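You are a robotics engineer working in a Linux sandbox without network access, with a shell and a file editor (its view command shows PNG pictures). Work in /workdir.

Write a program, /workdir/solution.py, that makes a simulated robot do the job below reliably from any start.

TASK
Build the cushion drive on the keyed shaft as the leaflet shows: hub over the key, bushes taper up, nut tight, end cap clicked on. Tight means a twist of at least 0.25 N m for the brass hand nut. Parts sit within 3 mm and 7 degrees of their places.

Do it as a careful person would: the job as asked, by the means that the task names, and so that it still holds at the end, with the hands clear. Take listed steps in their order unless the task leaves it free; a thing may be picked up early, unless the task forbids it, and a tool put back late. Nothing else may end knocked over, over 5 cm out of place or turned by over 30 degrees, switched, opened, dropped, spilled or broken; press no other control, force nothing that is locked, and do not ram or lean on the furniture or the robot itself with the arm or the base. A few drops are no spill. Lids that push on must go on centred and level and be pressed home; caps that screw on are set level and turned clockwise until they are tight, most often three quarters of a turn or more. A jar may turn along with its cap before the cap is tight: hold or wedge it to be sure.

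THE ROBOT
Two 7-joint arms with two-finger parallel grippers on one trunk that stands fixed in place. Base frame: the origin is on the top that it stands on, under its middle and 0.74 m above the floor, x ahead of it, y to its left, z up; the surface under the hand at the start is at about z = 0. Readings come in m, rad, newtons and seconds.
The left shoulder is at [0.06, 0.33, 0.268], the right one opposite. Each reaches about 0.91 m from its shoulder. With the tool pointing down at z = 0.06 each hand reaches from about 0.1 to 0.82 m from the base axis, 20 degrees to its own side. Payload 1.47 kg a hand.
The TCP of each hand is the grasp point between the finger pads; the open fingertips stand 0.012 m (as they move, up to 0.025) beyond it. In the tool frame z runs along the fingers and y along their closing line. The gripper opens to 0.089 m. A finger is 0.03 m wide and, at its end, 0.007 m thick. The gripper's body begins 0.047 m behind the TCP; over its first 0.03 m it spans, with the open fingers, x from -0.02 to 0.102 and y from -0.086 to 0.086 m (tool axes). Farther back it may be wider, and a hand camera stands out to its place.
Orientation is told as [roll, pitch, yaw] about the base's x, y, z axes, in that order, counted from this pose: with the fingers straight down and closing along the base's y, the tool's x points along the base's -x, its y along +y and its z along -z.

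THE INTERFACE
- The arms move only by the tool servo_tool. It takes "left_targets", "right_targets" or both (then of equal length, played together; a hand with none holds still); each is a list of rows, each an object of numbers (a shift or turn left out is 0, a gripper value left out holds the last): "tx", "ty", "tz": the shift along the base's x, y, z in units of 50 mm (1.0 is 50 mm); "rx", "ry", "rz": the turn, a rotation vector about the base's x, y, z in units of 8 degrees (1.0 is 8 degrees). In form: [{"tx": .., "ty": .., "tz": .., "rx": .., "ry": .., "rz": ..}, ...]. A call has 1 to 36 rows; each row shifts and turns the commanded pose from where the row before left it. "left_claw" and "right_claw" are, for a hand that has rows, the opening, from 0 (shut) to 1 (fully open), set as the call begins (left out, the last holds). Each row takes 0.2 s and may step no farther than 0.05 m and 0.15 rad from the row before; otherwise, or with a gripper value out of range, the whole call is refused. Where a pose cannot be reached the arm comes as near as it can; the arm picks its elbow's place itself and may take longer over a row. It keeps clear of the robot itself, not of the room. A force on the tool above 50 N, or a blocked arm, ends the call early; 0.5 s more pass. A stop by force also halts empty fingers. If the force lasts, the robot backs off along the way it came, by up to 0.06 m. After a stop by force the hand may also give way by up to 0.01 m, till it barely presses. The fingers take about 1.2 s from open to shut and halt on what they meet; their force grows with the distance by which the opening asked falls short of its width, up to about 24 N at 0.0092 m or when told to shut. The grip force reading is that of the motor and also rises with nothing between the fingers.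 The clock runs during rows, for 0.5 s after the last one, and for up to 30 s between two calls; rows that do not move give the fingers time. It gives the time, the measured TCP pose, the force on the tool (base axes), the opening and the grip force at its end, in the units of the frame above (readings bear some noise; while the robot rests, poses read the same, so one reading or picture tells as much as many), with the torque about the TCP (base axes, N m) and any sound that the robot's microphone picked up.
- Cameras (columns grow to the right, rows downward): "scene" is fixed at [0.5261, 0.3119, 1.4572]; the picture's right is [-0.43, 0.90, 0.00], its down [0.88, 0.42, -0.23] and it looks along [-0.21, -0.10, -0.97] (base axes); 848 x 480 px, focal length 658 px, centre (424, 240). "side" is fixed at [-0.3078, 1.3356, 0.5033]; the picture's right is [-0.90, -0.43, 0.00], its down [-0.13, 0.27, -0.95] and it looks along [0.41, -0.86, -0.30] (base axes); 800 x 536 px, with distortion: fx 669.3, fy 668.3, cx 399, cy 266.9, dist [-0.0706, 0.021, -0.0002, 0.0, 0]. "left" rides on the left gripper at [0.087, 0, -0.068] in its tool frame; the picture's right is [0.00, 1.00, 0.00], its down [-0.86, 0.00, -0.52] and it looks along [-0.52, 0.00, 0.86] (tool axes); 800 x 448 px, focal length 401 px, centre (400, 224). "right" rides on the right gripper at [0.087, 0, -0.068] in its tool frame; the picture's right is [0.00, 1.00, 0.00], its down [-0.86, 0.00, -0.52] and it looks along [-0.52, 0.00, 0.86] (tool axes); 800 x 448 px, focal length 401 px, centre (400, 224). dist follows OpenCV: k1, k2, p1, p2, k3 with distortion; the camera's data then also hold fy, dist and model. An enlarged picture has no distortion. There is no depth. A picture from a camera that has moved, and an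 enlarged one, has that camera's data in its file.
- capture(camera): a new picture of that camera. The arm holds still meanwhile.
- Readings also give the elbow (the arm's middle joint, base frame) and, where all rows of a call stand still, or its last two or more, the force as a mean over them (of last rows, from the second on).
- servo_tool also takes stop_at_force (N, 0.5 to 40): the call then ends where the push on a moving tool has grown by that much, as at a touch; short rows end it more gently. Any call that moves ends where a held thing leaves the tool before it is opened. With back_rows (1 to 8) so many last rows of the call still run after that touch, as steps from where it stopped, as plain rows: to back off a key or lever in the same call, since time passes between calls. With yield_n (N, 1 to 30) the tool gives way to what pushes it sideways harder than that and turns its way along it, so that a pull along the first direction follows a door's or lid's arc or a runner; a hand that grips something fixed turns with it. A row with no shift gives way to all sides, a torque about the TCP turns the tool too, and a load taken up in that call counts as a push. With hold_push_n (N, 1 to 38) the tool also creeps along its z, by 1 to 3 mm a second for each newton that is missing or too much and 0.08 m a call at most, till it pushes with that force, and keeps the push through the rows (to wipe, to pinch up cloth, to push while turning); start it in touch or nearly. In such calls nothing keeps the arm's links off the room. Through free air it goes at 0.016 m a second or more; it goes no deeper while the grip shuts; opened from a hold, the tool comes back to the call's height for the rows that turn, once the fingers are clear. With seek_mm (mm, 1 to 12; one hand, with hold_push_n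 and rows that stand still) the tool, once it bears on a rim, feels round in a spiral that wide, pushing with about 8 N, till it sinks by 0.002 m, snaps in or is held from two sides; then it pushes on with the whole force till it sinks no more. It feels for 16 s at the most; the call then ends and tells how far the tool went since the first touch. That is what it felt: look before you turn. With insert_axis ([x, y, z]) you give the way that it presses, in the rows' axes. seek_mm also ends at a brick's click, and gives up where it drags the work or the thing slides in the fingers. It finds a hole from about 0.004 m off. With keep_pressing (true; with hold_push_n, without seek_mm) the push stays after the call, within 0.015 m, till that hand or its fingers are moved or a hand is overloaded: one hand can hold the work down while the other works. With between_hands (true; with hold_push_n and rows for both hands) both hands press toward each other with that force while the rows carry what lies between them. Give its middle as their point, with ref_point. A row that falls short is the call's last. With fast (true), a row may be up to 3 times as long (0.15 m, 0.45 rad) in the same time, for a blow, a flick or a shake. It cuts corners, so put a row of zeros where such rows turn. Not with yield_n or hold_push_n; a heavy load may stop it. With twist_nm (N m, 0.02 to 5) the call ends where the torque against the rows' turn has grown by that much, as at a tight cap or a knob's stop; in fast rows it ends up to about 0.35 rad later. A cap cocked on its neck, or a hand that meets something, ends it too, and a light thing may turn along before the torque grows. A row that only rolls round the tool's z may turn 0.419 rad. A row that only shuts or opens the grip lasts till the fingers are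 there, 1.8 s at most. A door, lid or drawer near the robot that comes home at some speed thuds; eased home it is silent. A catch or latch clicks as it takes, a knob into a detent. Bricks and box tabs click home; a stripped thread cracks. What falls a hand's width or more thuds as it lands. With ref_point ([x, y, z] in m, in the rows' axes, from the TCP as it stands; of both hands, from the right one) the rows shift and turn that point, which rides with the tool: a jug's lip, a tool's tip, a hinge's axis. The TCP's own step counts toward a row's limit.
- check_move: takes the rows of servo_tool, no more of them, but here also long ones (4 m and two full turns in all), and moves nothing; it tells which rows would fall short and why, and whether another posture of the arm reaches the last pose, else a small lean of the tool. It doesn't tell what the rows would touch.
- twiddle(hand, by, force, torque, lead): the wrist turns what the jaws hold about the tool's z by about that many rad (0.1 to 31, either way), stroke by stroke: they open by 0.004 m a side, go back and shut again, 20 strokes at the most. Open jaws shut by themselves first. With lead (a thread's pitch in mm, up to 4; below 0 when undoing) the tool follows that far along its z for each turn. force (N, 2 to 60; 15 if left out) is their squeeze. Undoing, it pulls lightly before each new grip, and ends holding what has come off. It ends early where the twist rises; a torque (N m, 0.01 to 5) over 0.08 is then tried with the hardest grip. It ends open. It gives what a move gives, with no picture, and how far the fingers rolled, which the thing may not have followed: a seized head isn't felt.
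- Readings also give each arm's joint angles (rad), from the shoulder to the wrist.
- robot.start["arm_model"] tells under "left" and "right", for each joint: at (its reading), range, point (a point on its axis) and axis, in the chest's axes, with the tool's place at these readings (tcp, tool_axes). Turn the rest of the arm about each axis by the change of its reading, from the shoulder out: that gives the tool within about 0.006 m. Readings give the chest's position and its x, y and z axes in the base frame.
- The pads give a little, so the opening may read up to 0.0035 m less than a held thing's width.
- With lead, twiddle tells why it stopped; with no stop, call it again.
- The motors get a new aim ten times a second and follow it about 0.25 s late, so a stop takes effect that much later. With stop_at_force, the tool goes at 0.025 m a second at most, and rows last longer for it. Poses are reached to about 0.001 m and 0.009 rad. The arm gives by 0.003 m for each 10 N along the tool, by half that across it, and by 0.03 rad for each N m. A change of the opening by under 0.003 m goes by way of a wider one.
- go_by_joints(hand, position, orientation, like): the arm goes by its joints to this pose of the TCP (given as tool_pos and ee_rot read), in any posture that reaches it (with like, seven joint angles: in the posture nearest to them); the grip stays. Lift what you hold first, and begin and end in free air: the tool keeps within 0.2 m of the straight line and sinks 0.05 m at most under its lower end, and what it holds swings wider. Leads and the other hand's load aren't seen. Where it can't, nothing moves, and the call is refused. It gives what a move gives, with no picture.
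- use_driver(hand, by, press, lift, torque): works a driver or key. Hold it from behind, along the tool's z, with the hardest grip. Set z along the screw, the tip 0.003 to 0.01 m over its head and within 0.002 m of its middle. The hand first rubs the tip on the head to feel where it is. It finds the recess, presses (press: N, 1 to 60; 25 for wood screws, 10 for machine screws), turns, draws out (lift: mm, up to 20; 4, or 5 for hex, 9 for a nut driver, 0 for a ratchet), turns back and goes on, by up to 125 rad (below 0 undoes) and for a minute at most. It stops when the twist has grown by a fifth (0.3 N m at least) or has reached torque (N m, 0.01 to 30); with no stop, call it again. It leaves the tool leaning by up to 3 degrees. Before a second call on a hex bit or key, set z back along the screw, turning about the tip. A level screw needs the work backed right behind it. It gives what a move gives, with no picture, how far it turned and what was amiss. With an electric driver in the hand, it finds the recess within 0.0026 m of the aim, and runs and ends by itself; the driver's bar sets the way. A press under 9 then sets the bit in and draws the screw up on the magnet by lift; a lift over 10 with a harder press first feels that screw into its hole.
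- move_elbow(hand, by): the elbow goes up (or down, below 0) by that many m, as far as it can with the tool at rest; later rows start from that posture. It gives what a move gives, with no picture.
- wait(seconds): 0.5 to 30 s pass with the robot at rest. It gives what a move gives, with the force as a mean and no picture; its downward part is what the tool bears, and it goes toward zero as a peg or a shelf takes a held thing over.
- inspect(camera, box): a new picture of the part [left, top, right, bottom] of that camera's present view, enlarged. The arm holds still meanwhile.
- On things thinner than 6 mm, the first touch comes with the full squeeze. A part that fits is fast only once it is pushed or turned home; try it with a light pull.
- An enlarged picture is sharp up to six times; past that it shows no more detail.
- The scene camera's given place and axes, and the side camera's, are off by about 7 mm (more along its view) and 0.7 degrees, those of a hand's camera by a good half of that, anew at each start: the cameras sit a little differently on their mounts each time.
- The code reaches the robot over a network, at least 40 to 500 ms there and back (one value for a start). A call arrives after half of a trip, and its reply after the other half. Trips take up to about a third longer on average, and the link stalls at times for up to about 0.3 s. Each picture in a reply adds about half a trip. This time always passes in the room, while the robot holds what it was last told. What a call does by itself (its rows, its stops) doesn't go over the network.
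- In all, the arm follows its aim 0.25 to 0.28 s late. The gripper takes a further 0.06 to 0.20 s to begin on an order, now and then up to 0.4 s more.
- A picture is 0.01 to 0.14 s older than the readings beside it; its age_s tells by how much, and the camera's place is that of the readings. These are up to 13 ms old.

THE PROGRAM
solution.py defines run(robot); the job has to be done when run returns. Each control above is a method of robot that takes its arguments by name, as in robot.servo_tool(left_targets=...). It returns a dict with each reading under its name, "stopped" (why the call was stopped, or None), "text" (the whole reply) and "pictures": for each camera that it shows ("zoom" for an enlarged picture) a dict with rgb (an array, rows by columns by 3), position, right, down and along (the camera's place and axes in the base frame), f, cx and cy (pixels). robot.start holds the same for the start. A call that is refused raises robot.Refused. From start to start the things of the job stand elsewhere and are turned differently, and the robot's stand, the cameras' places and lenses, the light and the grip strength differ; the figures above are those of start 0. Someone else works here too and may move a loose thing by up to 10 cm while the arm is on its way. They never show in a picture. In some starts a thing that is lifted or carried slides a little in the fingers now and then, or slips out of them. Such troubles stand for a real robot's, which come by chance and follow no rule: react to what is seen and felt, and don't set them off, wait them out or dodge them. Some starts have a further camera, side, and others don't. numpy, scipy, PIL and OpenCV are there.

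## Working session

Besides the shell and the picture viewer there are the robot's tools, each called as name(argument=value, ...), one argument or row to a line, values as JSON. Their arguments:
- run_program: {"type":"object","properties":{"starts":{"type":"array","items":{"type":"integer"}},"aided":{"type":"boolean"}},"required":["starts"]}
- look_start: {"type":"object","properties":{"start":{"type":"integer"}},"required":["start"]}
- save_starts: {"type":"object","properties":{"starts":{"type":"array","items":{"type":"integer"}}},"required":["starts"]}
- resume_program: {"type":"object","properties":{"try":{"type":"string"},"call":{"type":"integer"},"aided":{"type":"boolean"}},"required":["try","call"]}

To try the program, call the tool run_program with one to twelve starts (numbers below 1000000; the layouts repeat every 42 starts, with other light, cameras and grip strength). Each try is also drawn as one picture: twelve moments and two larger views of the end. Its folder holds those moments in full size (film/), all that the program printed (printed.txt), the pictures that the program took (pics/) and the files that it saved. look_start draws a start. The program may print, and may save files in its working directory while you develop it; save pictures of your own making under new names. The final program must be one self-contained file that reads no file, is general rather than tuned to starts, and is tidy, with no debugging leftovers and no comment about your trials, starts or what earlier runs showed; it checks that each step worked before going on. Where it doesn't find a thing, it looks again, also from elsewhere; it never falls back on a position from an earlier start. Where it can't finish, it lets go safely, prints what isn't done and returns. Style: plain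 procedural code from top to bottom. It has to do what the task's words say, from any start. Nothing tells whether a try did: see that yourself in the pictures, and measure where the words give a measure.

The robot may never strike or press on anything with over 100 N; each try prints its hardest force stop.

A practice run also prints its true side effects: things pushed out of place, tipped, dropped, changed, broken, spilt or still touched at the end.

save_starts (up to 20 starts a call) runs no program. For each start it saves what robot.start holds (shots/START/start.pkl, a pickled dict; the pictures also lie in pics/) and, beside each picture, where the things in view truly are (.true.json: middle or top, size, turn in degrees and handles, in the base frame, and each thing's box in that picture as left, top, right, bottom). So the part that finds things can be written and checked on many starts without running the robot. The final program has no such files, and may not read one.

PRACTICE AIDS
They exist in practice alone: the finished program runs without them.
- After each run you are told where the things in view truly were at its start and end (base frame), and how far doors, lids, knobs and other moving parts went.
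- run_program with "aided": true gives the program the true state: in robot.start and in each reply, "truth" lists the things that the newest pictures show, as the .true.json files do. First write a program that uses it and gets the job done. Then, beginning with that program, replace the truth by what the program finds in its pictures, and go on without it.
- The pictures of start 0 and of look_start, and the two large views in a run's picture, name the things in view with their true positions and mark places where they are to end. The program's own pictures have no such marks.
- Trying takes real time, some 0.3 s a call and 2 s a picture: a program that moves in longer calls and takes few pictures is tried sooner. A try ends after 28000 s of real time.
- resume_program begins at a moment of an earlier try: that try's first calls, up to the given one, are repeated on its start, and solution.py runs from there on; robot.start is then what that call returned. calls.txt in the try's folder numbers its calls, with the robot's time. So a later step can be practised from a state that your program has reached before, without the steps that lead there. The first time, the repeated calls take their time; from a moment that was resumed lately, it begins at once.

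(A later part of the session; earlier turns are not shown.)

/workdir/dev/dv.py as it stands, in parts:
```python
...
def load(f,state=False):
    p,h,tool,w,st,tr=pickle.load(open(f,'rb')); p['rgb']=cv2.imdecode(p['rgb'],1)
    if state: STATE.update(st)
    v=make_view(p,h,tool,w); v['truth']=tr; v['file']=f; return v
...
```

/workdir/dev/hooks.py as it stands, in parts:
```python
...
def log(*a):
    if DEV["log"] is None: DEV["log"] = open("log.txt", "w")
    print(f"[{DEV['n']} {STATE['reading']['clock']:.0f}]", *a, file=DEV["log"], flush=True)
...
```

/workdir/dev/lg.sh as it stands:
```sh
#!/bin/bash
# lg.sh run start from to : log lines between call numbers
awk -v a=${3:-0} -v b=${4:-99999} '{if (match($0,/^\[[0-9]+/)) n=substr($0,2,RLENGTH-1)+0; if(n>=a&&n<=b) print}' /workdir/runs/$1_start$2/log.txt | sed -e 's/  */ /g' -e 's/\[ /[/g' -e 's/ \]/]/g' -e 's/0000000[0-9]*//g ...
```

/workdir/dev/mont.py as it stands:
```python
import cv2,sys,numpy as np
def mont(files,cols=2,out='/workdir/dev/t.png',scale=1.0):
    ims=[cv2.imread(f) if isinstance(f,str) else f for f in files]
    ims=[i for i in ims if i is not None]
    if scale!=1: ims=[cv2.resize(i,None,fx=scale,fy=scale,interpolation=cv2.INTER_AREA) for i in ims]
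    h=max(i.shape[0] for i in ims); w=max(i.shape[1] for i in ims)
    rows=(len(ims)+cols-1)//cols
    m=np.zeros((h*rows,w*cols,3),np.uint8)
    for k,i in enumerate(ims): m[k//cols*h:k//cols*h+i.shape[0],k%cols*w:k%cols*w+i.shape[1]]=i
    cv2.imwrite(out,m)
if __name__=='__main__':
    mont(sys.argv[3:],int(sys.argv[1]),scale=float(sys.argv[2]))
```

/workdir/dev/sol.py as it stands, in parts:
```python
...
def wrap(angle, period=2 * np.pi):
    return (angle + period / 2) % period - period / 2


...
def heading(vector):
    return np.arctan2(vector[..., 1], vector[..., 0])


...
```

run_program(
  starts=[124,125,126,128,137,145,146],
)

```text
start 124: the program ran to its end; ended at 1811 s after 825 calls; force stops 0; side effects: none; picture: runs/030_start124/film.png
truly, at the start (base frame, m): small steel hub middle [0.261, 0.262, 0.023], turned 116.0 degrees; drive pin middle [0.186, 0.488, 0.018], turned 164.0 degrees; red rubber bush middle [0.4, 0.025, 0.011], turned -17.0 degrees; drive pin middle [0.494, 0.146, 0.018], turned 69.0 degrees; red rubber bush middle [0.363, 0.204, 0.011], turned 134.0 degrees; drive pin middle [0.449, -0.013, 0.018], turned -16.0 degrees; red rubber bush middle [0.451, -0.243, 0.011], turned -38.0 degrees; drive pin middle [0.516, 0.255, 0.018], turned -92.0 degrees; red rubber bush middle [0.359, -0.213, 0.011], turned -155.0 degrees; red rubber bush middle [0.442, -0.199, 0.011], turned -76.0 degrees; drive pin middle [0.361, 0.391, 0.018], turned 85.0 degrees; red rubber bush middle [0.467, 0.081, 0.011], turned -9.0 degrees; bronze bearing sleeve middle [0.365, 0.501, 0.019], turned 179.0 degrees; blue pulley middle [0.176, -0.161, 0.016], turned 19.0 degrees; thick steel washer middle [0.161, 0.017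, 0.004], turned 0.0 degrees; black spacer middle [0.591, -0.184, 0.008], turned -177.0 degrees
truly, at the end (base frame, m): small steel hub middle [0.3, 0.05, 0.051], turned -86.0 degrees; drive pin middle [0.303, 0.009, 0.046], turned 57.0 degrees; red rubber bush middle [0.262, 0.069, 0.051], turned -134.0 degrees; drive pin middle [0.262, 0.069, 0.046], turned 40.0 degrees; red rubber bush middle [0.338, 0.032, 0.051], turned 118.0 degrees; drive pin middle [0.265, 0.027, 0.046], turned -30.0 degrees; red rubber bush middle [0.265, 0.027, 0.051], turned -106.0 degrees; drive pin middle [0.335, 0.074, 0.046], turned -123.0 degrees; red rubber bush middle [0.303, 0.009, 0.051], turned -111.0 degrees; drive pin middle [0.338, 0.032, 0.046], turned 71.0 degrees; red rubber bush middle [0.335, 0.074, 0.051], turned -27.0 degrees; drive pin middle [0.297, 0.092, 0.046], turned 35.0 degrees; red rubber bush middle [0.297, 0.092, 0.051], turned -19.0 degrees; bronze bearing sleeve middle [0.3, 0.051, 0.055], turned 105.0 degrees; blue pulley middle [0.299, 0.051, 0.057], turned 33.0 degrees; thick steel washer middle [0.3, 0.05, 0.078], turned -18.0 degrees
The nut is tight: 0.42 N m.
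The drive is built.
snapped True 1811 s, real 2208

start 125: the program ran to its end; ended at 1749 s after 887 calls; force stops 0; side effects: none; picture: runs/030_start125/film.png
truly, at the start (base frame, m): small steel hub middle [0.176, 0.179, 0.023], turned -17.0 degrees; drive pin middle [0.255, 0.46, 0.018], turned 150.0 degrees; red rubber bush middle [0.332, 0.206, 0.011], turned 146.0 degrees; drive pin middle [0.457, 0.136, 0.018], turned 51.0 degrees; red rubber bush middle [0.488, -0.162, 0.011], turned -162.0 degrees; drive pin middle [0.383, 0.377, 0.018], turned -38.0 degrees; red rubber bush middle [0.394, -0.33, 0.011], turned -25.0 degrees; drive pin middle [0.552, 0.357, 0.018], turned -158.0 degrees; red rubber bush middle [0.423, 0.045, 0.011], turned 37.0 degrees; drive pin middle [0.306, 0.47, 0.018], turned -56.0 degrees; red rubber bush middle [0.194, -0.006, 0.011], turned -66.0 degrees; drive pin middle [0.18, 0.061, 0.018], turned -150.0 degrees; red rubber bush middle [0.469, -0.221, 0.011], turned 95.0 degrees; bronze bearing sleeve middle [0.462, 0.422, 0.019], turned -75.0 degrees; blue pulley middle [0.295, -0.13, 0.016], turned -70.0 degrees; thick steel washer middle [0.236, -0.325, 0.004], turned 143.0 degrees
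truly, at the end (base frame, m): small steel hub middle [0.3, 0.05, 0.051], turned -89.0 degrees; drive pin middle [0.299, 0.092, 0.046], turned 81.0 degrees; red rubber bush middle [0.299, 0.093, 0.051], turned 140.0 degrees; drive pin middle [0.3, 0.009, 0.046], turned 34.0 degrees; red rubber bush middle [0.337, 0.03, 0.051], turned -124.0 degrees; drive pin middle [0.337, 0.03, 0.046], turned -90.0 degrees; red rubber bush middle [0.3, 0.009, 0.051], turned 34.0 degrees; drive pin middle [0.264, 0.071, 0.046], turned 170.0 degrees; red rubber bush middle [0.336, 0.072, 0.051], turned 12.0 degrees; drive pin middle [0.336, 0.072, 0.046], turned -129.0 degrees; red rubber bush middle [0.264, 0.029, 0.051], turned 52.0 degrees; drive pin middle [0.264, 0.029, 0.046], turned -4.0 degrees; red rubber bush middle [0.263, 0.071, 0.051], turned 138.0 degrees; bronze bearing sleeve middle [0.3, 0.051, 0.055], turned -133.0 degrees; blue pulley middle [0.3, 0.051, 0.057], turned -29.0 degrees; thick steel washer middle [0.3, 0.05, 0.078], turned 172.0 degrees
The nut is tight: 0.31 N m.
The drive is built.
snapped True 1749 s, real 2234

start 126: the program ran to its end; ended at 1506 s after 814 calls; force stops 0; side effects: none; picture: runs/030_start126/film.png
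truly, at the start (base frame, m): small steel hub middle [0.107, 0.191, 0.023], turned -137.0 degrees; drive pin middle [0.414, 0.071, 0.018], turned 148.0 degrees; red rubber bush middle [0.369, 0.349, 0.011], turned 19.0 degrees; drive pin middle [0.504, 0.329, 0.018], turned -37.0 degrees; red rubber bush middle [0.376, 0.015, 0.011], turned 22.0 degrees; drive pin middle [0.355, 0.5, 0.018], turned 110.0 degrees; red rubber bush middle [0.474, 0.075, 0.011], turned 148.0 degrees; drive pin middle [0.096, 0.41, 0.018], turned -54.0 degrees; red rubber bush middle [0.19, 0.081, 0.011], turned 65.0 degrees; drive pin middle [0.23, 0.557, 0.018], turned -100.0 degrees; red rubber bush middle [0.292, 0.304, 0.011], turned 107.0 degrees; drive pin middle [0.518, 0.184, 0.018], turned -168.0 degrees; red rubber bush middle [0.352, -0.177, 0.011], turned -124.0 degrees; bronze bearing sleeve middle [0.396, 0.6, 0.019], turned 110.0 degrees; blue pulley middle [0.219, -0.032, 0.016], turned 13.0 degrees; thick steel washer middle [0.136, -0.204, 0.004], turned 18.0 degrees
truly, at the end (base frame, m): small steel hub middle [0.3, 0.15, 0.051], turned -92.0 degrees; drive pin middle [0.337, 0.169, 0.046], turned -4.0 degrees; red rubber bush middle [0.336, 0.128, 0.051], turned 8.0 degrees; drive pin middle [0.302, 0.192, 0.046], turned -56.0 degrees; red rubber bush middle [0.263, 0.131, 0.051], turned 19.0 degrees; drive pin middle [0.263, 0.131, 0.046], turned 44.0 degrees; red rubber bush middle [0.301, 0.192, 0.051], turned 151.0 degrees; drive pin middle [0.299, 0.108, 0.046], turned -171.0 degrees; red rubber bush middle [0.337, 0.17, 0.051], turned 121.0 degrees; drive pin middle [0.335, 0.128, 0.046], turned 180.0 degrees; red rubber bush middle [0.299, 0.108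, 0.051], turned 65.0 degrees; drive pin middle [0.265, 0.172, 0.046], turned 164.0 degrees; red rubber bush middle [0.265, 0.173, 0.051], turned -106.0 degrees; bronze bearing sleeve middle [0.3, 0.15, 0.055], turned 40.0 degrees; blue pulley middle [0.3, 0.15, 0.057], turned 28.0 degrees; thick steel washer middle [0.3, 0.15, 0.079], turned 139.0 degrees
The nut is tight: 0.35 N m.
The drive is built.
snapped True 1506 s, real 1981

start 128: the program ran to its end; ended at 1557 s after 848 calls; force stops 0; side effects: none; picture: runs/030_start128/film.png
truly, at the start (base frame, m): small steel hub middle [0.147, 0.064, 0.023], turned -154.0 degrees; drive pin middle [0.094, 0.192, 0.018], turned 43.0 degrees; red rubber bush middle [0.442, -0.106, 0.011], turned 67.0 degrees; drive pin middle [0.16, 0.219, 0.018], turned 164.0 degrees; red rubber bush middle [0.439, -0.158, 0.011], turned -20.0 degrees; drive pin middle [0.313, 0.316, 0.018], turned -107.0 degrees; red rubber bush middle [0.469, -0.207, 0.011], turned 87.0 degrees; drive pin middle [0.346, 0.109, 0.018], turned 18.0 degrees; red rubber bush middle [0.467, -0.255, 0.011], turned -60.0 degrees; drive pin middle [0.333, -0.13, 0.019], turned -26.0 degrees; red rubber bush middle [0.481, -0.32, 0.011], turned -14.0 degrees; drive pin middle [0.401, -0.226, 0.018], turned -177.0 degrees; red rubber bush middle [0.272, -0.341, 0.011], turned -86.0 degrees; bronze bearing sleeve middle [0.378, 0.329, 0.019], turned -176.0 degrees; blue pulley middle [0.128, -0.167, 0.016], turned -69.0 degrees; thick steel washer middle [0.325, -0.169, 0.004], turned -151.0 degrees
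truly, at the end (base frame, m): small steel hub middle [0.3, -0.05, 0.051], turned -90.0 degrees; drive pin middle [0.264, -0.071, 0.046], turned -13.0 degrees; red rubber bush middle [0.336, -0.071, 0.051], turned 142.0 degrees; drive pin middle [0.3, -0.008, 0.046], turned -87.0 degrees; red rubber bush middle [0.264, -0.029, 0.051], turned 19.0 degrees; drive pin middle [0.264, -0.029, 0.046], turned -164.0 degrees; red rubber bush middle [0.3, -0.092, 0.051], turned 99.0 degrees; drive pin middle [0.3, -0.092, 0.046], turned 2.0 degrees; red rubber bush middle [0.264, -0.071, 0.051], turned -139.0 degrees; drive pin middle [0.336, -0.029, 0.046], turned 86.0 degrees; red rubber bush middle [0.3, -0.008, 0.051], turned 45.0 degrees; drive pin middle [0.336, -0.071, 0.046], turned -146.0 degrees; red rubber bush middle [0.336, -0.029, 0.051], turned -38.0 degrees; bronze bearing sleeve middle [0.3, -0.05, 0.055], turned 125.0 degrees; blue pulley middle [0.299, -0.05, 0.057], turned -90.0 degrees; thick steel washer middle [0.3, -0.05, 0.078], turned -138.0 degrees
The nut is tight: 0.36 N m.
The drive is built.
snapped True 1556 s, real 2045

start 137: the program ran to its end; ended at 1754 s after 848 calls; force stops 0; side effects: none; picture: runs/030_start137/film.png
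truly, at the start (base frame, m): small steel hub middle [0.514, 0.297, 0.023], turned 171.0 degrees; drive pin middle [0.106, 0.11, 0.018], turned 143.0 degrees; red rubber bush middle [0.35, 0.138, 0.011], turned -130.0 degrees; drive pin middle [0.377, 0.356, 0.018], turned 20.0 degrees; red rubber bush middle [0.371, 0.078, 0.011], turned 78.0 degrees; drive pin middle [0.376, -0.017, 0.018], turned -64.0 degrees; red rubber bush middle [0.508, -0.208, 0.011], turned -104.0 degrees; drive pin middle [0.381, 0.019, 0.014], turned -83.0 degrees; red rubber bush middle [0.198, 0.046, 0.011], turned -29.0 degrees; drive pin middle [0.473, 0.039, 0.018], turned 98.0 degrees; red rubber bush middle [0.213, 0.092, 0.011], turned 92.0 degrees; drive pin middle [0.163, -0.055, 0.018], turned 125.0 degrees; red rubber bush middle [0.449, -0.394, 0.011], turned 52.0 degrees; bronze bearing sleeve middle [0.291, 0.294, 0.019], turned -121.0 degrees; blue pulley middle [0.407, -0.214, 0.016], turned 6.0 degrees; thick steel washer middle [0.312, -0.485, 0.004], turned 117.0 degrees
truly, at the end (base frame, m): small steel hub middle [0.3, -0.05, 0.051], turned -90.0 degrees; drive pin middle [0.264, -0.029, 0.046], turned 165.0 degrees; red rubber bush middle [0.264, -0.07, 0.051], turned -156.0 degrees; drive pin middle [0.263, -0.071, 0.046], turned -20.0 degrees; red rubber bush middle [0.3, -0.008, 0.051], turned 12.0 degrees; drive pin middle [0.336, -0.029, 0.046], turned 102.0 degrees; red rubber bush middle [0.3, -0.092, 0.051], turned -73.0 degrees; drive pin middle [0.301, -0.008, 0.046], turned -123.0 degrees; red rubber bush middle [0.336, -0.071, 0.051], turned 55.0 degrees; drive pin middle [0.3, -0.092, 0.046], turned 73.0 degrees; red rubber bush middle [0.336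, -0.029, 0.051], turned 69.0 degrees; drive pin middle [0.336, -0.071, 0.046], turned 146.0 degrees; red rubber bush middle [0.264, -0.029, 0.051], turned 70.0 degrees; bronze bearing sleeve middle [0.3, -0.05, 0.055], turned -172.0 degrees; blue pulley middle [0.3, -0.05, 0.057], turned 30.0 degrees; thick steel washer middle [0.3, -0.05, 0.078], turned -167.0 degrees
The nut is tight: 0.40 N m.
The drive is built.
snapped True 1754 s, real 2246

start 145: the program ran to its end; ended at 1952 s after 844 calls; force stops 0; side effects: none; picture: runs/030_start145/film.png
truly, at the start (base frame, m): small steel hub middle [0.283, 0.195, 0.023], turned 176.0 degrees; drive pin middle [0.16, 0.372, 0.008], turned -57.0 degrees; red rubber bush middle [0.448, 0.085, 0.011], turned 22.0 degrees; drive pin middle [0.546, 0.359, 0.018], turned 13.0 degrees; red rubber bush middle [0.389, 0.008, 0.011], turned -142.0 degrees; drive pin middle [0.201, 0.09, 0.008], turned 123.0 degrees; red rubber bush middle [0.12, -0.198, 0.011], turned 111.0 degrees; drive pin middle [0.326, 0.497, 0.018], turned -77.0 degrees; red rubber bush middle [0.451, 0.198, 0.011], turned -118.0 degrees; drive pin middle [0.055, 0.243, 0.018], turned -99.0 degrees; red rubber bush middle [0.459, 0.028, 0.011], turned 141.0 degrees; drive pin middle [0.487, 0.37, 0.018], turned -155.0 degrees; red rubber bush middle [0.408, -0.231, 0.011], turned -22.0 degrees; bronze bearing sleeve middle [0.281, 0.407, 0.019], turned -22.0 degrees; blue pulley middle [0.322, -0.113, 0.016], turned -83.0 degrees; thick steel washer middle [0.469, -0.1, 0.004], turned -109.0 degrees
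truly, at the end (base frame, m): small steel hub middle [0.3, 0.05, 0.051], turned -92.0 degrees; drive pin middle [0.263, 0.03, 0.046], turned -81.0 degrees; red rubber bush middle [0.302, 0.092, 0.051], turned 10.0 degrees; drive pin middle [0.264, 0.072, 0.046], turned -32.0 degrees; red rubber bush middle [0.337, 0.07, 0.051], turned -118.0 degrees; drive pin middle [0.337, 0.069, 0.046], turned 72.0 degrees; red rubber bush middle [0.335, 0.027, 0.051], turned 27.0 degrees; drive pin middle [0.301, 0.092, 0.046], turned -158.0 degrees; red rubber bush middle [0.299, 0.008, 0.051], turned 125.0 degrees; drive pin middle [0.299, 0.008, 0.046], turned -113.0 degrees; red rubber bush middle [0.265, 0.072, 0.051], turned 162.0 degrees; drive pin middle [0.335, 0.028, 0.046], turned 151.0 degrees; red rubber bush middle [0.263, 0.031, 0.051], turned 152.0 degrees; bronze bearing sleeve middle [0.3, 0.05, 0.055], turned -86.0 degrees; blue pulley middle [0.3, 0.05, 0.057], turned -93.0 degrees; thick steel washer middle [0.3, 0.05, 0.079], turned -79.0 degrees
The nut is tight: 0.38 N m.
The drive is built.
snapped True 1951 s, real 2297

start 146: the program ran to its end; ended at 1909 s after 928 calls; force stops 0; side effects: none; picture: runs/030_start146/film.png
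truly, at the start (base frame, m): small steel hub middle [0.112, 0.197, 0.023], turned 77.0 degrees; drive pin middle [0.092, 0.401, 0.018], turned 178.0 degrees; red rubber bush middle [0.334, -0.075, 0.011], turned -6.0 degrees; drive pin middle [0.203, 0.361, 0.018], turned 121.0 degrees; red rubber bush middle [0.349, 0.008, 0.011], turned 85.0 degrees; drive pin middle [0.272, 0.554, 0.018], turned -62.0 degrees; red rubber bush middle [0.158, -0.181, 0.011], turned -89.0 degrees; drive pin middle [0.451, 0.283, 0.018], turned 29.0 degrees; red rubber bush middle [0.383, 0.139, 0.011], turned 173.0 degrees; drive pin middle [0.128, 0.007, 0.018], turned 161.0 degrees; red rubber bush middle [0.364, -0.132, 0.011], turned 75.0 degrees; drive pin middle [0.36, 0.372, 0.025], turned 142.0 degrees; red rubber bush middle [0.416, 0.23, 0.011], turned -180.0 degrees; bronze bearing sleeve middle [0.114, 0.585, 0.019], turned 99.0 degrees; blue pulley middle [0.232, -0.043, 0.016], turned 177.0 degrees; thick steel washer middle [0.253, -0.268, 0.004], turned -108.0 degrees
truly, at the end (base frame, m): small steel hub middle [0.25, 0.1, 0.051], turned -94.0 degrees; drive pin middle [0.212, 0.081, 0.046], turned 16.0 degrees; red rubber bush middle [0.247, 0.058, 0.051], turned -39.0 degrees; drive pin middle [0.285, 0.077, 0.046], turned 58.0 degrees; red rubber bush middle [0.287, 0.119, 0.051], turned 64.0 degrees; drive pin middle [0.253, 0.142, 0.046], turned -143.0 degrees; red rubber bush middle [0.252, 0.142, 0.051], turned -82.0 degrees; drive pin middle [0.215, 0.123, 0.046], turned -30.0 degrees; red rubber bush middle [0.213, 0.081, 0.051], turned -46.0 degrees; drive pin middle [0.287, 0.119, 0.046], turned -101.0 degrees; red rubber bush middle [0.215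, 0.123, 0.051], turned 118.0 degrees; drive pin middle [0.247, 0.058, 0.046], turned 68.0 degrees; red rubber bush middle [0.285, 0.076, 0.051], turned 145.0 degrees; bronze bearing sleeve middle [0.25, 0.1, 0.055], turned -24.0 degrees; blue pulley middle [0.25, 0.1, 0.057], turned -153.0 degrees; thick steel washer middle [0.25, 0.1, 0.079], turned -66.0 degrees
The nut is tight: 0.35 N m.
The drive is built.
snapped True 1908 s, real 2353
```

```bash
cd /workdir/dev; python3 odd.py 030 | grep -v "NOTE forced\|NOTE forget\|choose_plan\|find_again" | cut -c1-200 | head -70; cat > t.py <<'E'
from dv import *
for d in sorted(glob.glob('/workdir/runs/029_start*')+glob.glob('/workdir/runs/030_start*')):
    L=[(int(l[1:].split()[0]),l.split()[-1]) for l in open(d+'/log.txt') if 'CHECKPOINT' in l]; out=[]
    for n,k in L:
        st=pickle.load(open(f'{d}/s{n:04d}.pkl','rb')); h=[t for t in st['things'] if t['kind']=='hub' and t.get('seated')]; s=[t for t in st['things'] if t['kind']=='shaft'][0]
        if h: out.append(f"{k[0]}{np.degrees(wrap(heading(h[0]['R'][:,0])-heading(s['R'][:,0]))):.1f}")
    print(d[14:],f"shaft {np.degrees(heading(s['R'][:,0])):.1f}",' '.join(o for i,o in enumerate(out) if i==0 or o[1:]!=out[i-1][1:]))
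E
python3 t.py
```

```text
== 124 seeks {'hub': 1, 'bush': 3, 'pulley': 1}
   pin [147 326] <sightings_on_things> []
   pin [156 346] <sightings_on_things> ['pin [279. -23.9 24.5] t 97.9 hd -18 yaw 165.0 m 0.30None']
   bush [342 727] servo_tool stopped: [('left hand out of reach, approached as far as the arm can', 'row 2 (row 2: the arm would meet the other arm; short by 0.038 m and 0.0 rad)
   bush [342 727] move left [0.246 -0.114 0.092] SHORT err [-0.8 0.7 76.4] [2. -2. 4.] F [0.5 0. 0.2] w 0.0364 {'width': 0.036}
   nut [669 1375] <measure_held> True shift(tool) [0.94 -0.1 0.] turn [-0. 0. -0.1] nut [156.9 -15.6 52.2] t 90.0 hd -45 yaw 44.8 m 0.15 None
   nut [700 1440] <measure_held> True shift(tool) [-1.26 0. -0.] turn [0. 0. -0.5] nut [160.3 -19.6 33.3] t 0.6 hd -43 yaw -104.4 m 0.15 None
== 125 seeks {'hub': 1, 'bush': 2}
   bush [376 670] <sightings_on_things> ['bush [258.7 133.1 18.2] t 90.2 hd 9 yaw -131.5 m 0.47None', 'bush [279.4 136.1 19.4] t 88.8 hd -172 yaw -161.6 m 0.46None']
   bush [382 716] <draw_out> NOTE bush [277.6 138.3 11.] t 90.0 hd -171 yaw 77.0 m 0.59
== 126 seeks {'bush': 4}
   pin [128 224] <sightings_on_things> ['pin [220.1 150.2 28.5] t 99.6 hd -4 yaw 179.5 m 0.39None', 'pin [223.5 157.9 42.] t 92.8 hd -24 yaw 166.6 m 0.27None']
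   bush [293 500] servo_tool stopped: stopped in row 1 (left hand): the arm was blocked (forearm on something outside) [('the left forearm leant on something, up to 55 N', ''), (
   bush [294 501] servo_tool stopped: [('the left forearm leant on something, up to 16 N', ''), ('hardest press of base, trunk or arm so far', '53 N'), ('stops so far', 1)]
   bush [295 502] servo_tool stopped: [('the left forearm leant on something, up to 8 N', ''), ('hardest press of base, trunk or arm so far', '53 N'), ('stops so far', 1)]
   bush [296 504] servo_tool stopped: [('hardest press of base, trunk or arm so far', '53 N'), ('stops so far', 1)]
   bush [297 508] go_by_joints stopped: [('hardest press of base, trunk or arm so far', '53 N'), ('stops so far', 1)]
   bush [298 510] servo_tool stopped: [('hardest press of base, trunk or arm so far', '53 N'), ('stops so far', 1)]
   bush [299 513] go_by_joints stopped: [('hardest press of base, trunk or arm so far', '53 N'), ('stops so far', 1)]
   bush [300 514] wait stopped: [('hardest press of base, trunk or arm so far', '53 N'), ('stops so far', 1)]
   bush [302 517] go_by_joints stopped: [('hardest press of base, trunk or arm so far', '53 N'), ('stops so far', 1)]
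   bush [303 518] wait stopped: [('hardest press of base, trunk or arm so far', '53 N'), ('stops so far', 1)]
   bush [305 521] go_by_joints stopped: [('hardest press of base, trunk or arm so far', '53 N'), ('stops so far', 1)]
   bush [306 522] wait stopped: [('hardest press of base, trunk or arm so far', '53 N'), ('stops so far', 1)]
   bush [308 534] go_by_joints stopped: [('hardest press of base, trunk or arm so far', '53 N'), ('stops so far', 1)]
   bush [309 536] servo_tool stopped: [('hardest press of base, trunk or arm so far', '53 N'), ('stops so far', 1)]
   bush [310 537] wait stopped: [('hardest press of base, trunk or arm so far', '53 N'), ('stops so far', 1)]
   bush [313 539] servo_tool stopped: [('hardest press of base, trunk or arm so far', '53 N'), ('stops so far', 1)]
   bush [319 555] wait stopped: [('hardest press of base, trunk or arm so far', '53 N'), ('stops so far', 1)]
   bush [321 557] servo_tool stopped: [('hardest press of base, trunk or arm so far', '53 N'), ('stops so far', 1)]
   bush [327 568] go_by_joints stopped: [('hardest press of base, trunk or arm so far', '53 N'), ('stops so far', 1)]
   bush [328 570] servo_tool stopped: [('hardest press of base, trunk or arm so far', '53 N'), ('stops so far', 1)]
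   bush [329 573] go_by_joints stopped: [('hardest press of base, trunk or arm so far', '53 N'), ('stops so far', 1)]
   bush [330 575] servo_tool stopped: [('hardest press of base, trunk or arm so far', '53 N'), ('stops so far', 1)]
   bush [335 583] servo_tool stopped: [('hardest press of base, trunk or arm so far', '53 N'), ('stops so far', 1)]
   bush [336 586] go_by_joints stopped: [('hardest press of base, trunk or arm so far', '53 N'), ('stops so far', 1)]
   bush [337 587] servo_tool stopped: [('hardest press of base, trunk or arm so far', '53 N'), ('stops so far', 1)]
   bush [338 588] wait stopped: [('hardest press of base, trunk or arm so far', '53 N'), ('stops so far', 1)]
   bush [340 591] go_by_joints stopped: [('hardest press of base, trunk or arm so far', '53 N'), ('stops so far', 1)]
   bush [341 592] wait stopped: [('hardest press of base, trunk or arm so far', '53 N'), ('stops so far', 1)]
   bush [343 595] go_by_joints stopped: [('hardest press of base, trunk or arm so far', '53 N'), ('stops so far', 1)]
   bush [344 596] wait stopped: [('hardest press of base, trunk or arm so far', '53 N'), ('stops so far', 1)]
   bush [346 603] go_by_joints stopped: [('hardest press of base, trunk or arm so far', '53 N'), ('stops so far', 1)]
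   bush [347 604] servo_tool stopped: [('hardest press of base, trunk or arm so far', '53 N'), ('stops so far', 1)]
   bush [348 605] wait stopped: [('hardest press of base, trunk or arm so far', '53 N'), ('stops so far', 1)]
   bush [351 607] servo_tool stopped: [('hardest press of base, trunk or arm so far', '53 N'), ('stops so far', 1)]
   bush [357 622] wait stopped: [('hardest press of base, trunk or arm so far', '53 N'), ('stops so far', 1)]
   bush [359 623] servo_tool stopped: [('hardest press of base, trunk or arm so far', '53 N'), ('stops so far', 1)]
   bush [366 632] wait stopped: [('hardest press of base, trunk or arm so far', '53 N'), ('stops so far', 1)]
   bush [368 633] servo_tool stopped: [('hardest press of base, trunk or arm so far', '53 N'), ('stops so far', 1)]
   bush [369 636] go_by_joints stopped: [('hardest press of base, trunk or arm so far', '53 N'), ('stops so far', 1)]
   bush [370 638] servo_tool stopped: [('hardest press of base, trunk or arm so far', '53 N'), ('stops so far', 1)]
   bush [371 639] wait stopped: [('hardest press of base, trunk or arm so far', '53 N'), ('stops so far', 1)]
   bush [374 641] servo_tool stopped: [('hardest press of base, trunk or arm so far', '53 N'), ('stops so far', 1)]
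   bush [379 652] wait stopped: [('hardest press of base, trunk or arm so far', '53 N'), ('stops so far', 1)]
   bush [381 654] servo_tool stopped: [('hardest press of base, trunk or arm so far', '53 N'), ('stops so far', 1)]
   bush [388 663] wait stopped: [('hardest press of base, trunk or arm so far', '53 N'), ('stops so far', 1)]
   bush [390 664] servo_tool stopped: [('hardest press of base, trunk or arm so far', '53 N'), ('stops so far', 1)]
   bush [391 667] go_by_joints stopped: [('hardest press of base, trunk or arm so far', '53 N'), ('stops so far', 1)]
   bush [392 669] servo_tool stopped: [('hardest press of base, trunk or arm so far', '53 N'), ('stops so far', 1)]
   bush [393 670] wait stopped: [('hardest press of base, trunk or arm so far', '53 N'), ('stops so far', 1)]
   bush [396 671] servo_tool stopped: [('hardest press of base, trunk or arm so far', '53 N'), ('stops so far', 1)]
   bush [401 682] wait stopped: [('hardest press of base, trunk or arm so far', '53 N'), ('stops so far', 1)]
   bush [403 684] servo_tool stopped: [('hardest press of base, trunk or arm so far', '53 N'), ('stops so far', 1)]
   bush [411 710] wait stopped: [('hardest press of base, trunk or arm so far', '53 N'), ('stops so far', 1)]
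   bush [413 712] servo_tool stopped: [('hardest press of base, trunk or arm so far', '53 N'), ('stops so far', 1)]
   bush [414 716] go_by_joints stopped: [('hardest press of base, trunk or arm so far', '53 N'), ('stops so far', 1)]
   bush [415 717] servo_tool stopped: [('hardest press of base, trunk or arm so far', '53 N'), ('stops so far', 1)]
   bush [416 718] wait stopped: [('hardest press of base, trunk or arm so far', '53 N'), ('stops so far', 1)]
   bush [419 720] servo_tool stopped: [('hardest press of base, trunk or arm so far', '53 N'), ('stops so far', 1)]
029_start111 shaft -180.0 p0.2 p-0.3 p-1.0 p-1.7 p-1.6 p-1.9 b-2.2 b-3.3 b-5.0 b-4.2 b-4.4 b-2.7 s-2.4 p-2.7
029_start113 shaft 180.0 p0.1 p0.0 p-1.3 p-2.2 p-2.0 p-2.1 b-1.8 b-1.2 b-2.0 b-2.9 b-0.6 s-0.0
029_start114 shaft -180.0 p-0.1 p0.1 p0.2 p0.4 p0.3 p-0.5 b0.0 b-0.3 b-0.8 s-2.0
029_start116 shaft -180.0 p0.1 p0.4 p0.0 p1.3 p1.2 p0.9 b1.6 b1.3 b2.7 b1.9 b-1.3 s-1.6
029_start117 shaft -180.0 p0.5 p0.4 p0.3 p-0.1 p-0.8 p-0.4 b-0.6 b-0.3 b-0.6 b1.4 b0.3 b0.9 s0.3
029_start120 shaft -180.0 p0.2 p0.3 p-0.3 p-0.5 p-1.1 p-1.5 b-2.0 b-2.8 b-2.3 b-1.7 b-2.8 b-0.5
029_start123 shaft -179.9 p-0.2 p-0.1 p0.3 p-0.2 p-1.0 b-1.3 b-0.4 b-0.1 b1.3 s0.7 p0.1
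030_start124 shaft -179.9 p-0.5 p-0.8 p-0.3 p-0.0 p-0.1 b-0.9 b0.5 b1.4 b0.8 p1.4
030_start125 shaft -180.0 p-0.4 p2.1 p1.3 p0.1 p-0.4 p0.2 b0.9 b-0.3 b2.6 b1.4 b2.0 b1.7 s0.9 p0.6
030_start126 shaft -180.0 p0.1 p-0.8 p-0.9 p-0.7 p-0.6 p0.1 b-0.8 b0.9 b1.8 b0.9 b0.3 b-3.7 s-2.5
030_start128 shaft -180.0 p-0.3 p-0.5 p0.1 p-0.1 p0.6 b0.0 b-0.9 b0.9 b0.6 b1.4 b0.6 s-0.3 p0.3
030_start137 shaft -179.9 p-0.1 p-0.8 p-0.9 p-0.4 p0.0 p-0.2 b0.3 b-0.2 b-0.8 b-1.1 s-0.8
030_start145 shaft -179.9 p0.4 p0.3 p0.1 p1.0 p1.9 p2.0 b1.6 b1.0 b1.3 b1.0 b-1.8 b-2.1 s-1.8
030_start146 shaft 180.0 p2.5 p1.8 p2.1 p2.2 p2.1 p3.2 b2.9 b1.7 b1.4 b1.7 b-3.4 p-3.7
```

View /workdir/start0/pics/000_scene.png

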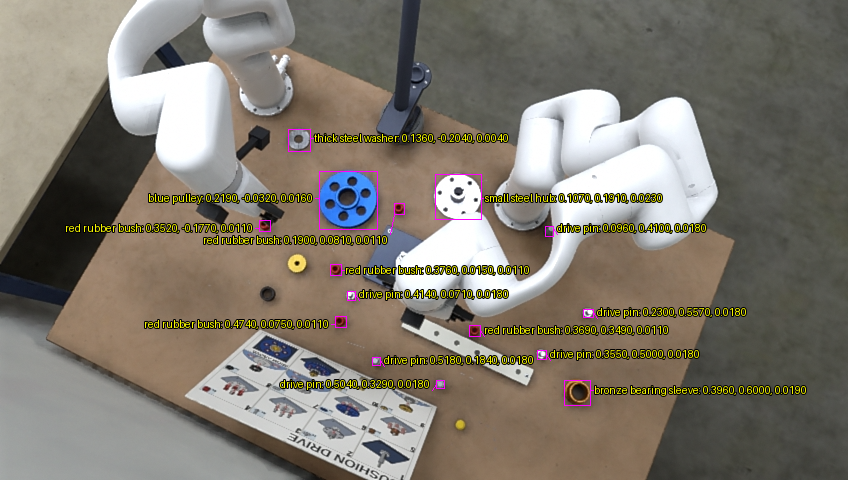

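```bash
cd /workdir/dev; sed -i "s/and k != \"taken\"\]/and k not in (\"taken\", \"stops so far\") and \"hardest\" not in k]/" hooks.py; python3 - <<'E'
s=open('odd.py').read()
s=s.replace("        if 'CHECKPOINT' in l","        if \"stopped: [('hardest\" in l: continue\n        if 'CHECKPOINT' in l")
open('odd.py','w').write(s)
E
W=260 ./lg.sh 030 126 283 298 | grep -v "stopped: \[('hardest"; grep -l "leant" /workdir/runs/030_start*/log.txt; python3 odd.py 030 126 128 137 145 146 | grep -v "NOTE forced\|NOTE forget\|choose_plan\|find_again" | cut -c1-200 | head -70; cat /workdir/runs/030_start126/printed.txt
```

```text
[283 487] move left [0.264 0.172 0.149] ok err [1. 0. 0.] [0. 0. 0.] F [-0.4 0.2 0.2] w 0.0319 {'speed': 0.1} 
[285 488] look left
[285 488] <check_seated 0.3s> True pin [263.5 172. 28.3] tilt 0.0 hd -85 yaw 0.0 m 0.39 None
[285 488] NOTE forced 3.55
[285 488] CHECKPOINT bush
[285 488] NOTE forced 3.55
[286 490] move left [0.265 0.172 0.21] ok err [-0.6 0.1 0.3] [0. -1. 0.] F [0.4 0.2 0.3] w 0.0319 
[287 494] gbj left [0.317 -0.11 0.21] ok err [-0.4 -0.7 -0.4] [4. 4. 5.] F [0.5 -0.2 -0.5] w 0.0319 
[288 495] move left [0.317 -0.11 0.062] ok err [0.5 2.6 0.4] [-6. -4. -5.] F [-0.5 -0.4 0.3] w 0.0359 {'width': 0.036} 
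[290 496] look left
[290 496] <inspect_part 0.4s> True bush [352.2 -176.9 -0.] tilt 0.0 hd 139 yaw -0.0 m 0.73 moved [-0.1 0.4 -0.] None
[292 498] move left [0.337 -0.148 0.037] ok err [-0.1 0.8 -0.9] [-6. -4. -5.] F [0.1 -0.4 0.3] w 0.0359 {'speed': 0.1} 
[293 500] servo_tool stopped: stopped in row 1 (left hand): the arm was blocked (forearm on something outside) [('the left forearm leant on something, up to 55 N', ''), ('hardest press of base, trunk or arm so far', '53 N'), ('stops so far', 1)]
[293 500] move left [0.345 -0.164 0.027] SHORT err [0.6 3.9 11.4] [-17. -13. -4.] F [0.3 -0.5 -1.3] w 0.0359 {'saf': 7} 
[294 501] servo_tool stopped: [('the left forearm leant on something, up to 16 N', ''), ('hardest press of base, trunk or arm so far', '53 N'), ('stops so far', 1)]
[294 501] move left [0.346 -0.16 0.039] ok err [-0.2 0.8 -0.6] [1. 2. 0.] F [0.2 0. 0.] w 0.0359 {'width': 0.036} 
[295 502] servo_tool stopped: [('the left forearm leant on something, up to 8 N', ''), ('hardest press of base, trunk or arm so far', '53 N'), ('stops so far', 1)]
[295 502] move left [0.317 -0.11 0.062] ok err [-1.4 1.5 -2.1] [6. 3. 6.] F [0. -0.5 -0.4] w 0.0359 {'speed': 0.1} 
[296 504] move left [0.316 -0.108 0.21] ok err [-1.6 4.7 -1.2] [6. 3. -0.] F [-0.2 0.6 0.1] w 0.0359 
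[297 508] gbj left [0.06 0.77 0.42] ok err [0.4 -0.5 0.3] [-3. -3. 2.] F [0.1 -0.2 -0.1] w 0.0359 
[298 510] move left [0.06 0.77 0.42] ok err [-0.5 0.4 -0.1] [5. 2. 2.] F [-0.2 0.4 0.2] w 0.089 {'width': 0.089} 
/workdir/runs/030_start126/log.txt
== 126 seeks {'bush': 4}
   pin [128 224] <sightings_on_things> ['pin [220.1 150.2 28.5] t 99.6 hd -4 yaw 179.5 m 0.39None', 'pin [223.5 157.9 42.] t 92.8 hd -24 yaw 166.6 m 0.27None']
   bush [293 500] servo_tool stopped: stopped in row 1 (left hand): the arm was blocked (forearm on something outside) [('the left forearm leant on something, up to 55 N', ''), (
   bush [294 501] servo_tool stopped: [('the left forearm leant on something, up to 16 N', ''), ('hardest press of base, trunk or arm so far', '53 N'), ('stops so far', 1)]
   bush [295 502] servo_tool stopped: [('the left forearm leant on something, up to 8 N', ''), ('hardest press of base, trunk or arm so far', '53 N'), ('stops so far', 1)]
   nut [585 1008] servo_tool stopped: [('right hand out of reach, approached as far as the arm can', 'row 7 (row 7: joint 5 at its end (1 is at the shoulder); short by 0.01 m an
   nut [585 1008] move right [0.342 -0.113 0.065] SHORT err [0.6 1.3 9.4] [-5. 3. -2.] F [-0.8 1.2 0.] w 0.0525 {'width': 0.0532} Mz 0.01
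   nut [682 1159] <measure_held> True shift(tool) [1.01 0.4 -0.] turn [-0. 0. 0.9] nut [360.1 -20.1 32.3] t 0.4 hd -63 yaw 44.2 m 0.15 None
== 128 seeks {'hub': 1, 'bush': 5, 'spacer': 1}
   pin [131 222] <sightings_on_things> []
   cap [762 1422] servo_tool stopped: [('left hand out of reach, approached as far as the arm can', 'row 7 (row 7: joint 5 at its end (1 is at the shoulder); short by 0.013 m an
   cap [762 1422] move left [0.408 0.257 0.062] SHORT err [1.7 -1.1 13.9] [-3. 6. -3.] F [0.5 0.2 -0.3] w 0.0332 {'width': 0.033}
== 137 seeks {'bush': 1, 'cap': 1}
   pin [280 568] servo_tool stopped: stopped in row 10 (left hand): the held thing left the tool []
   pin [280 568] move left [0.263 -0.07 0.101] SHORT err [111.5 307.7 -13.8] [4. -0. 955.] F [0.4 -0.2 -0.5] w 0.0001 {'speed': 0.15}
== 145 seeks {'bush': 2, 'nut': 1}
   pin [130 299] <measure_held> True shift(tool) [0.71 -0.17 0.] turn [0. 0. 0.2] pin [147.5 12.3 37.5] t 97.1 hd -45 yaw 134.5 m 0.15 None
   nut [639 1350] servo_tool stopped: [('right hand out of reach, approached as far as the arm can', 'row 7 (row 7: joint 5 at its end (1 is at the shoulder); short by 0.01 m an
   nut [639 1350] move right [0.396 -0.212 0.065] SHORT err [0.9 2.3 10.5] [2. -1. 5.] F [-0.1 0.1 0.2] w 0.0531 {'width': 0.0532} Mz 0.04
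   nut [651 1379] servo_tool stopped: stopped in row 33 (right hand): the held thing left the tool []
   nut [651 1379] move right [0.16 0.001 0.067] SHORT err [40.1 -26.9 17.9] [21. 226. -14.] F [-0.7 0.7 -0.7] w 0.0003 {'speed': 0.15} Mz 0.07
== 146 seeks {'hub': 1, 'bush': 3}
   hub [84 168] <measure_held> False shift(tool) [-1.98 -0.65 1.46] turn [0. -4.7 0.] hub [247.5 94.8 142.9] t 4.4 hd 61 yaw 179.8 m 0.52 None
   pin [138 292] <sightings_on_things> ['pin [168.3 135. 22.6] t 94.3 hd -28 yaw 149.1 m 0.39None']
   pin [184 400] <inspect_part> True pin [91.2 401.8 -0.] t 0.0 hd 55 yaw -0.0 m 0.35 moved [-0.1 0.6 -0.] None
   pin [269 536] <sightings_on_things> ['pin [226.3 148. 71.8] t 178.9 hd -149 yaw 180.0 m 0.35None', 'pin [271.6 65.8 44.8] t 97.2 hd -76 yaw 104.9 m 0.32None', 'pin [307.2 146
The nut is tight: 0.35 N m.
The drive is built.
snapped True 1506 s, real 1981
```

```bash
cd /workdir; ls dev dev/src; wc -l dev/src/*
```

```text
dev:
base.py
build.sh
bushes.pkl
cal0.py
col.py
dims.py
dv.py
e1.py
e2.py
e3.py
e4.py
e5.py
e6.py
e7.py
e8.py
ed.py
fake.py
fixd.py
grips.pkl
hcases.py
hooks.py
kin.py
lay.png
lg.sh
lint.py
m0.png
m1.png
m1.txt
m2.png
m2.txt
m_left0.npy
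mkres.py
mont.py
odd.py
p_cap1.py
p_first.py
p_flip.py
p_inject.py
p_none.py
p_nut1.py
p_nut2.py
p_park.py
p_probe.py
p_res.py
p_survey.py
p_wob.py
slips.py
sol.py
src
src_013
src_017
src_021
src_026
src_027
src_028
src_029
t.png
t.py
t1.png
t102.py
t107.py
t28.py
t63.py
t70.py
t97.py
t97b.py
t97c.py
tall.py
tcal.py
tcapdim.py
tchain.py
tcham.py
tcover.py
tcrop.py
tdbg.py
tdim2.py
tends.py
tends2.py
tends3.py
tends4.py
tends5.py
tfind.py
tfind_after.txt
tfind_before.txt
tfix.py
tflip.py
tflip2.py
tgrip.py
tgrip2.py
theld.py
theld2.py
theld3.py
theld4.py
theld5.py
theld6.py
thub.py
tins.py
tinsp.py
tmaps.py
tmass.py
tmem.py
tnut0.py
tnut1.py
tnutdim.py
tparts.py
tplan.py
tplan2.py
tpost.py
tprobe.py
tprobe2.py
tprobe3.py
tref.py
truth.py
tseat.py
tseat2.py
tshow.py
tshowheld.py
tsp.py
tstart.py
tstate.py
unw2.py
unwrap.py
vm.py

dev/src:
10_shapes.py
20_vision.py
30_find.py
40_arm.py
50_plan.py
60_job.py
70_handle.py
  215 dev/src/10_shapes.py
  146 dev/src/20_vision.py
  373 dev/src/30_find.py
  321 dev/src/40_arm.py
  231 dev/src/50_plan.py
  170 dev/src/60_job.py
  436 dev/src/70_handle.py
 1892 total
```

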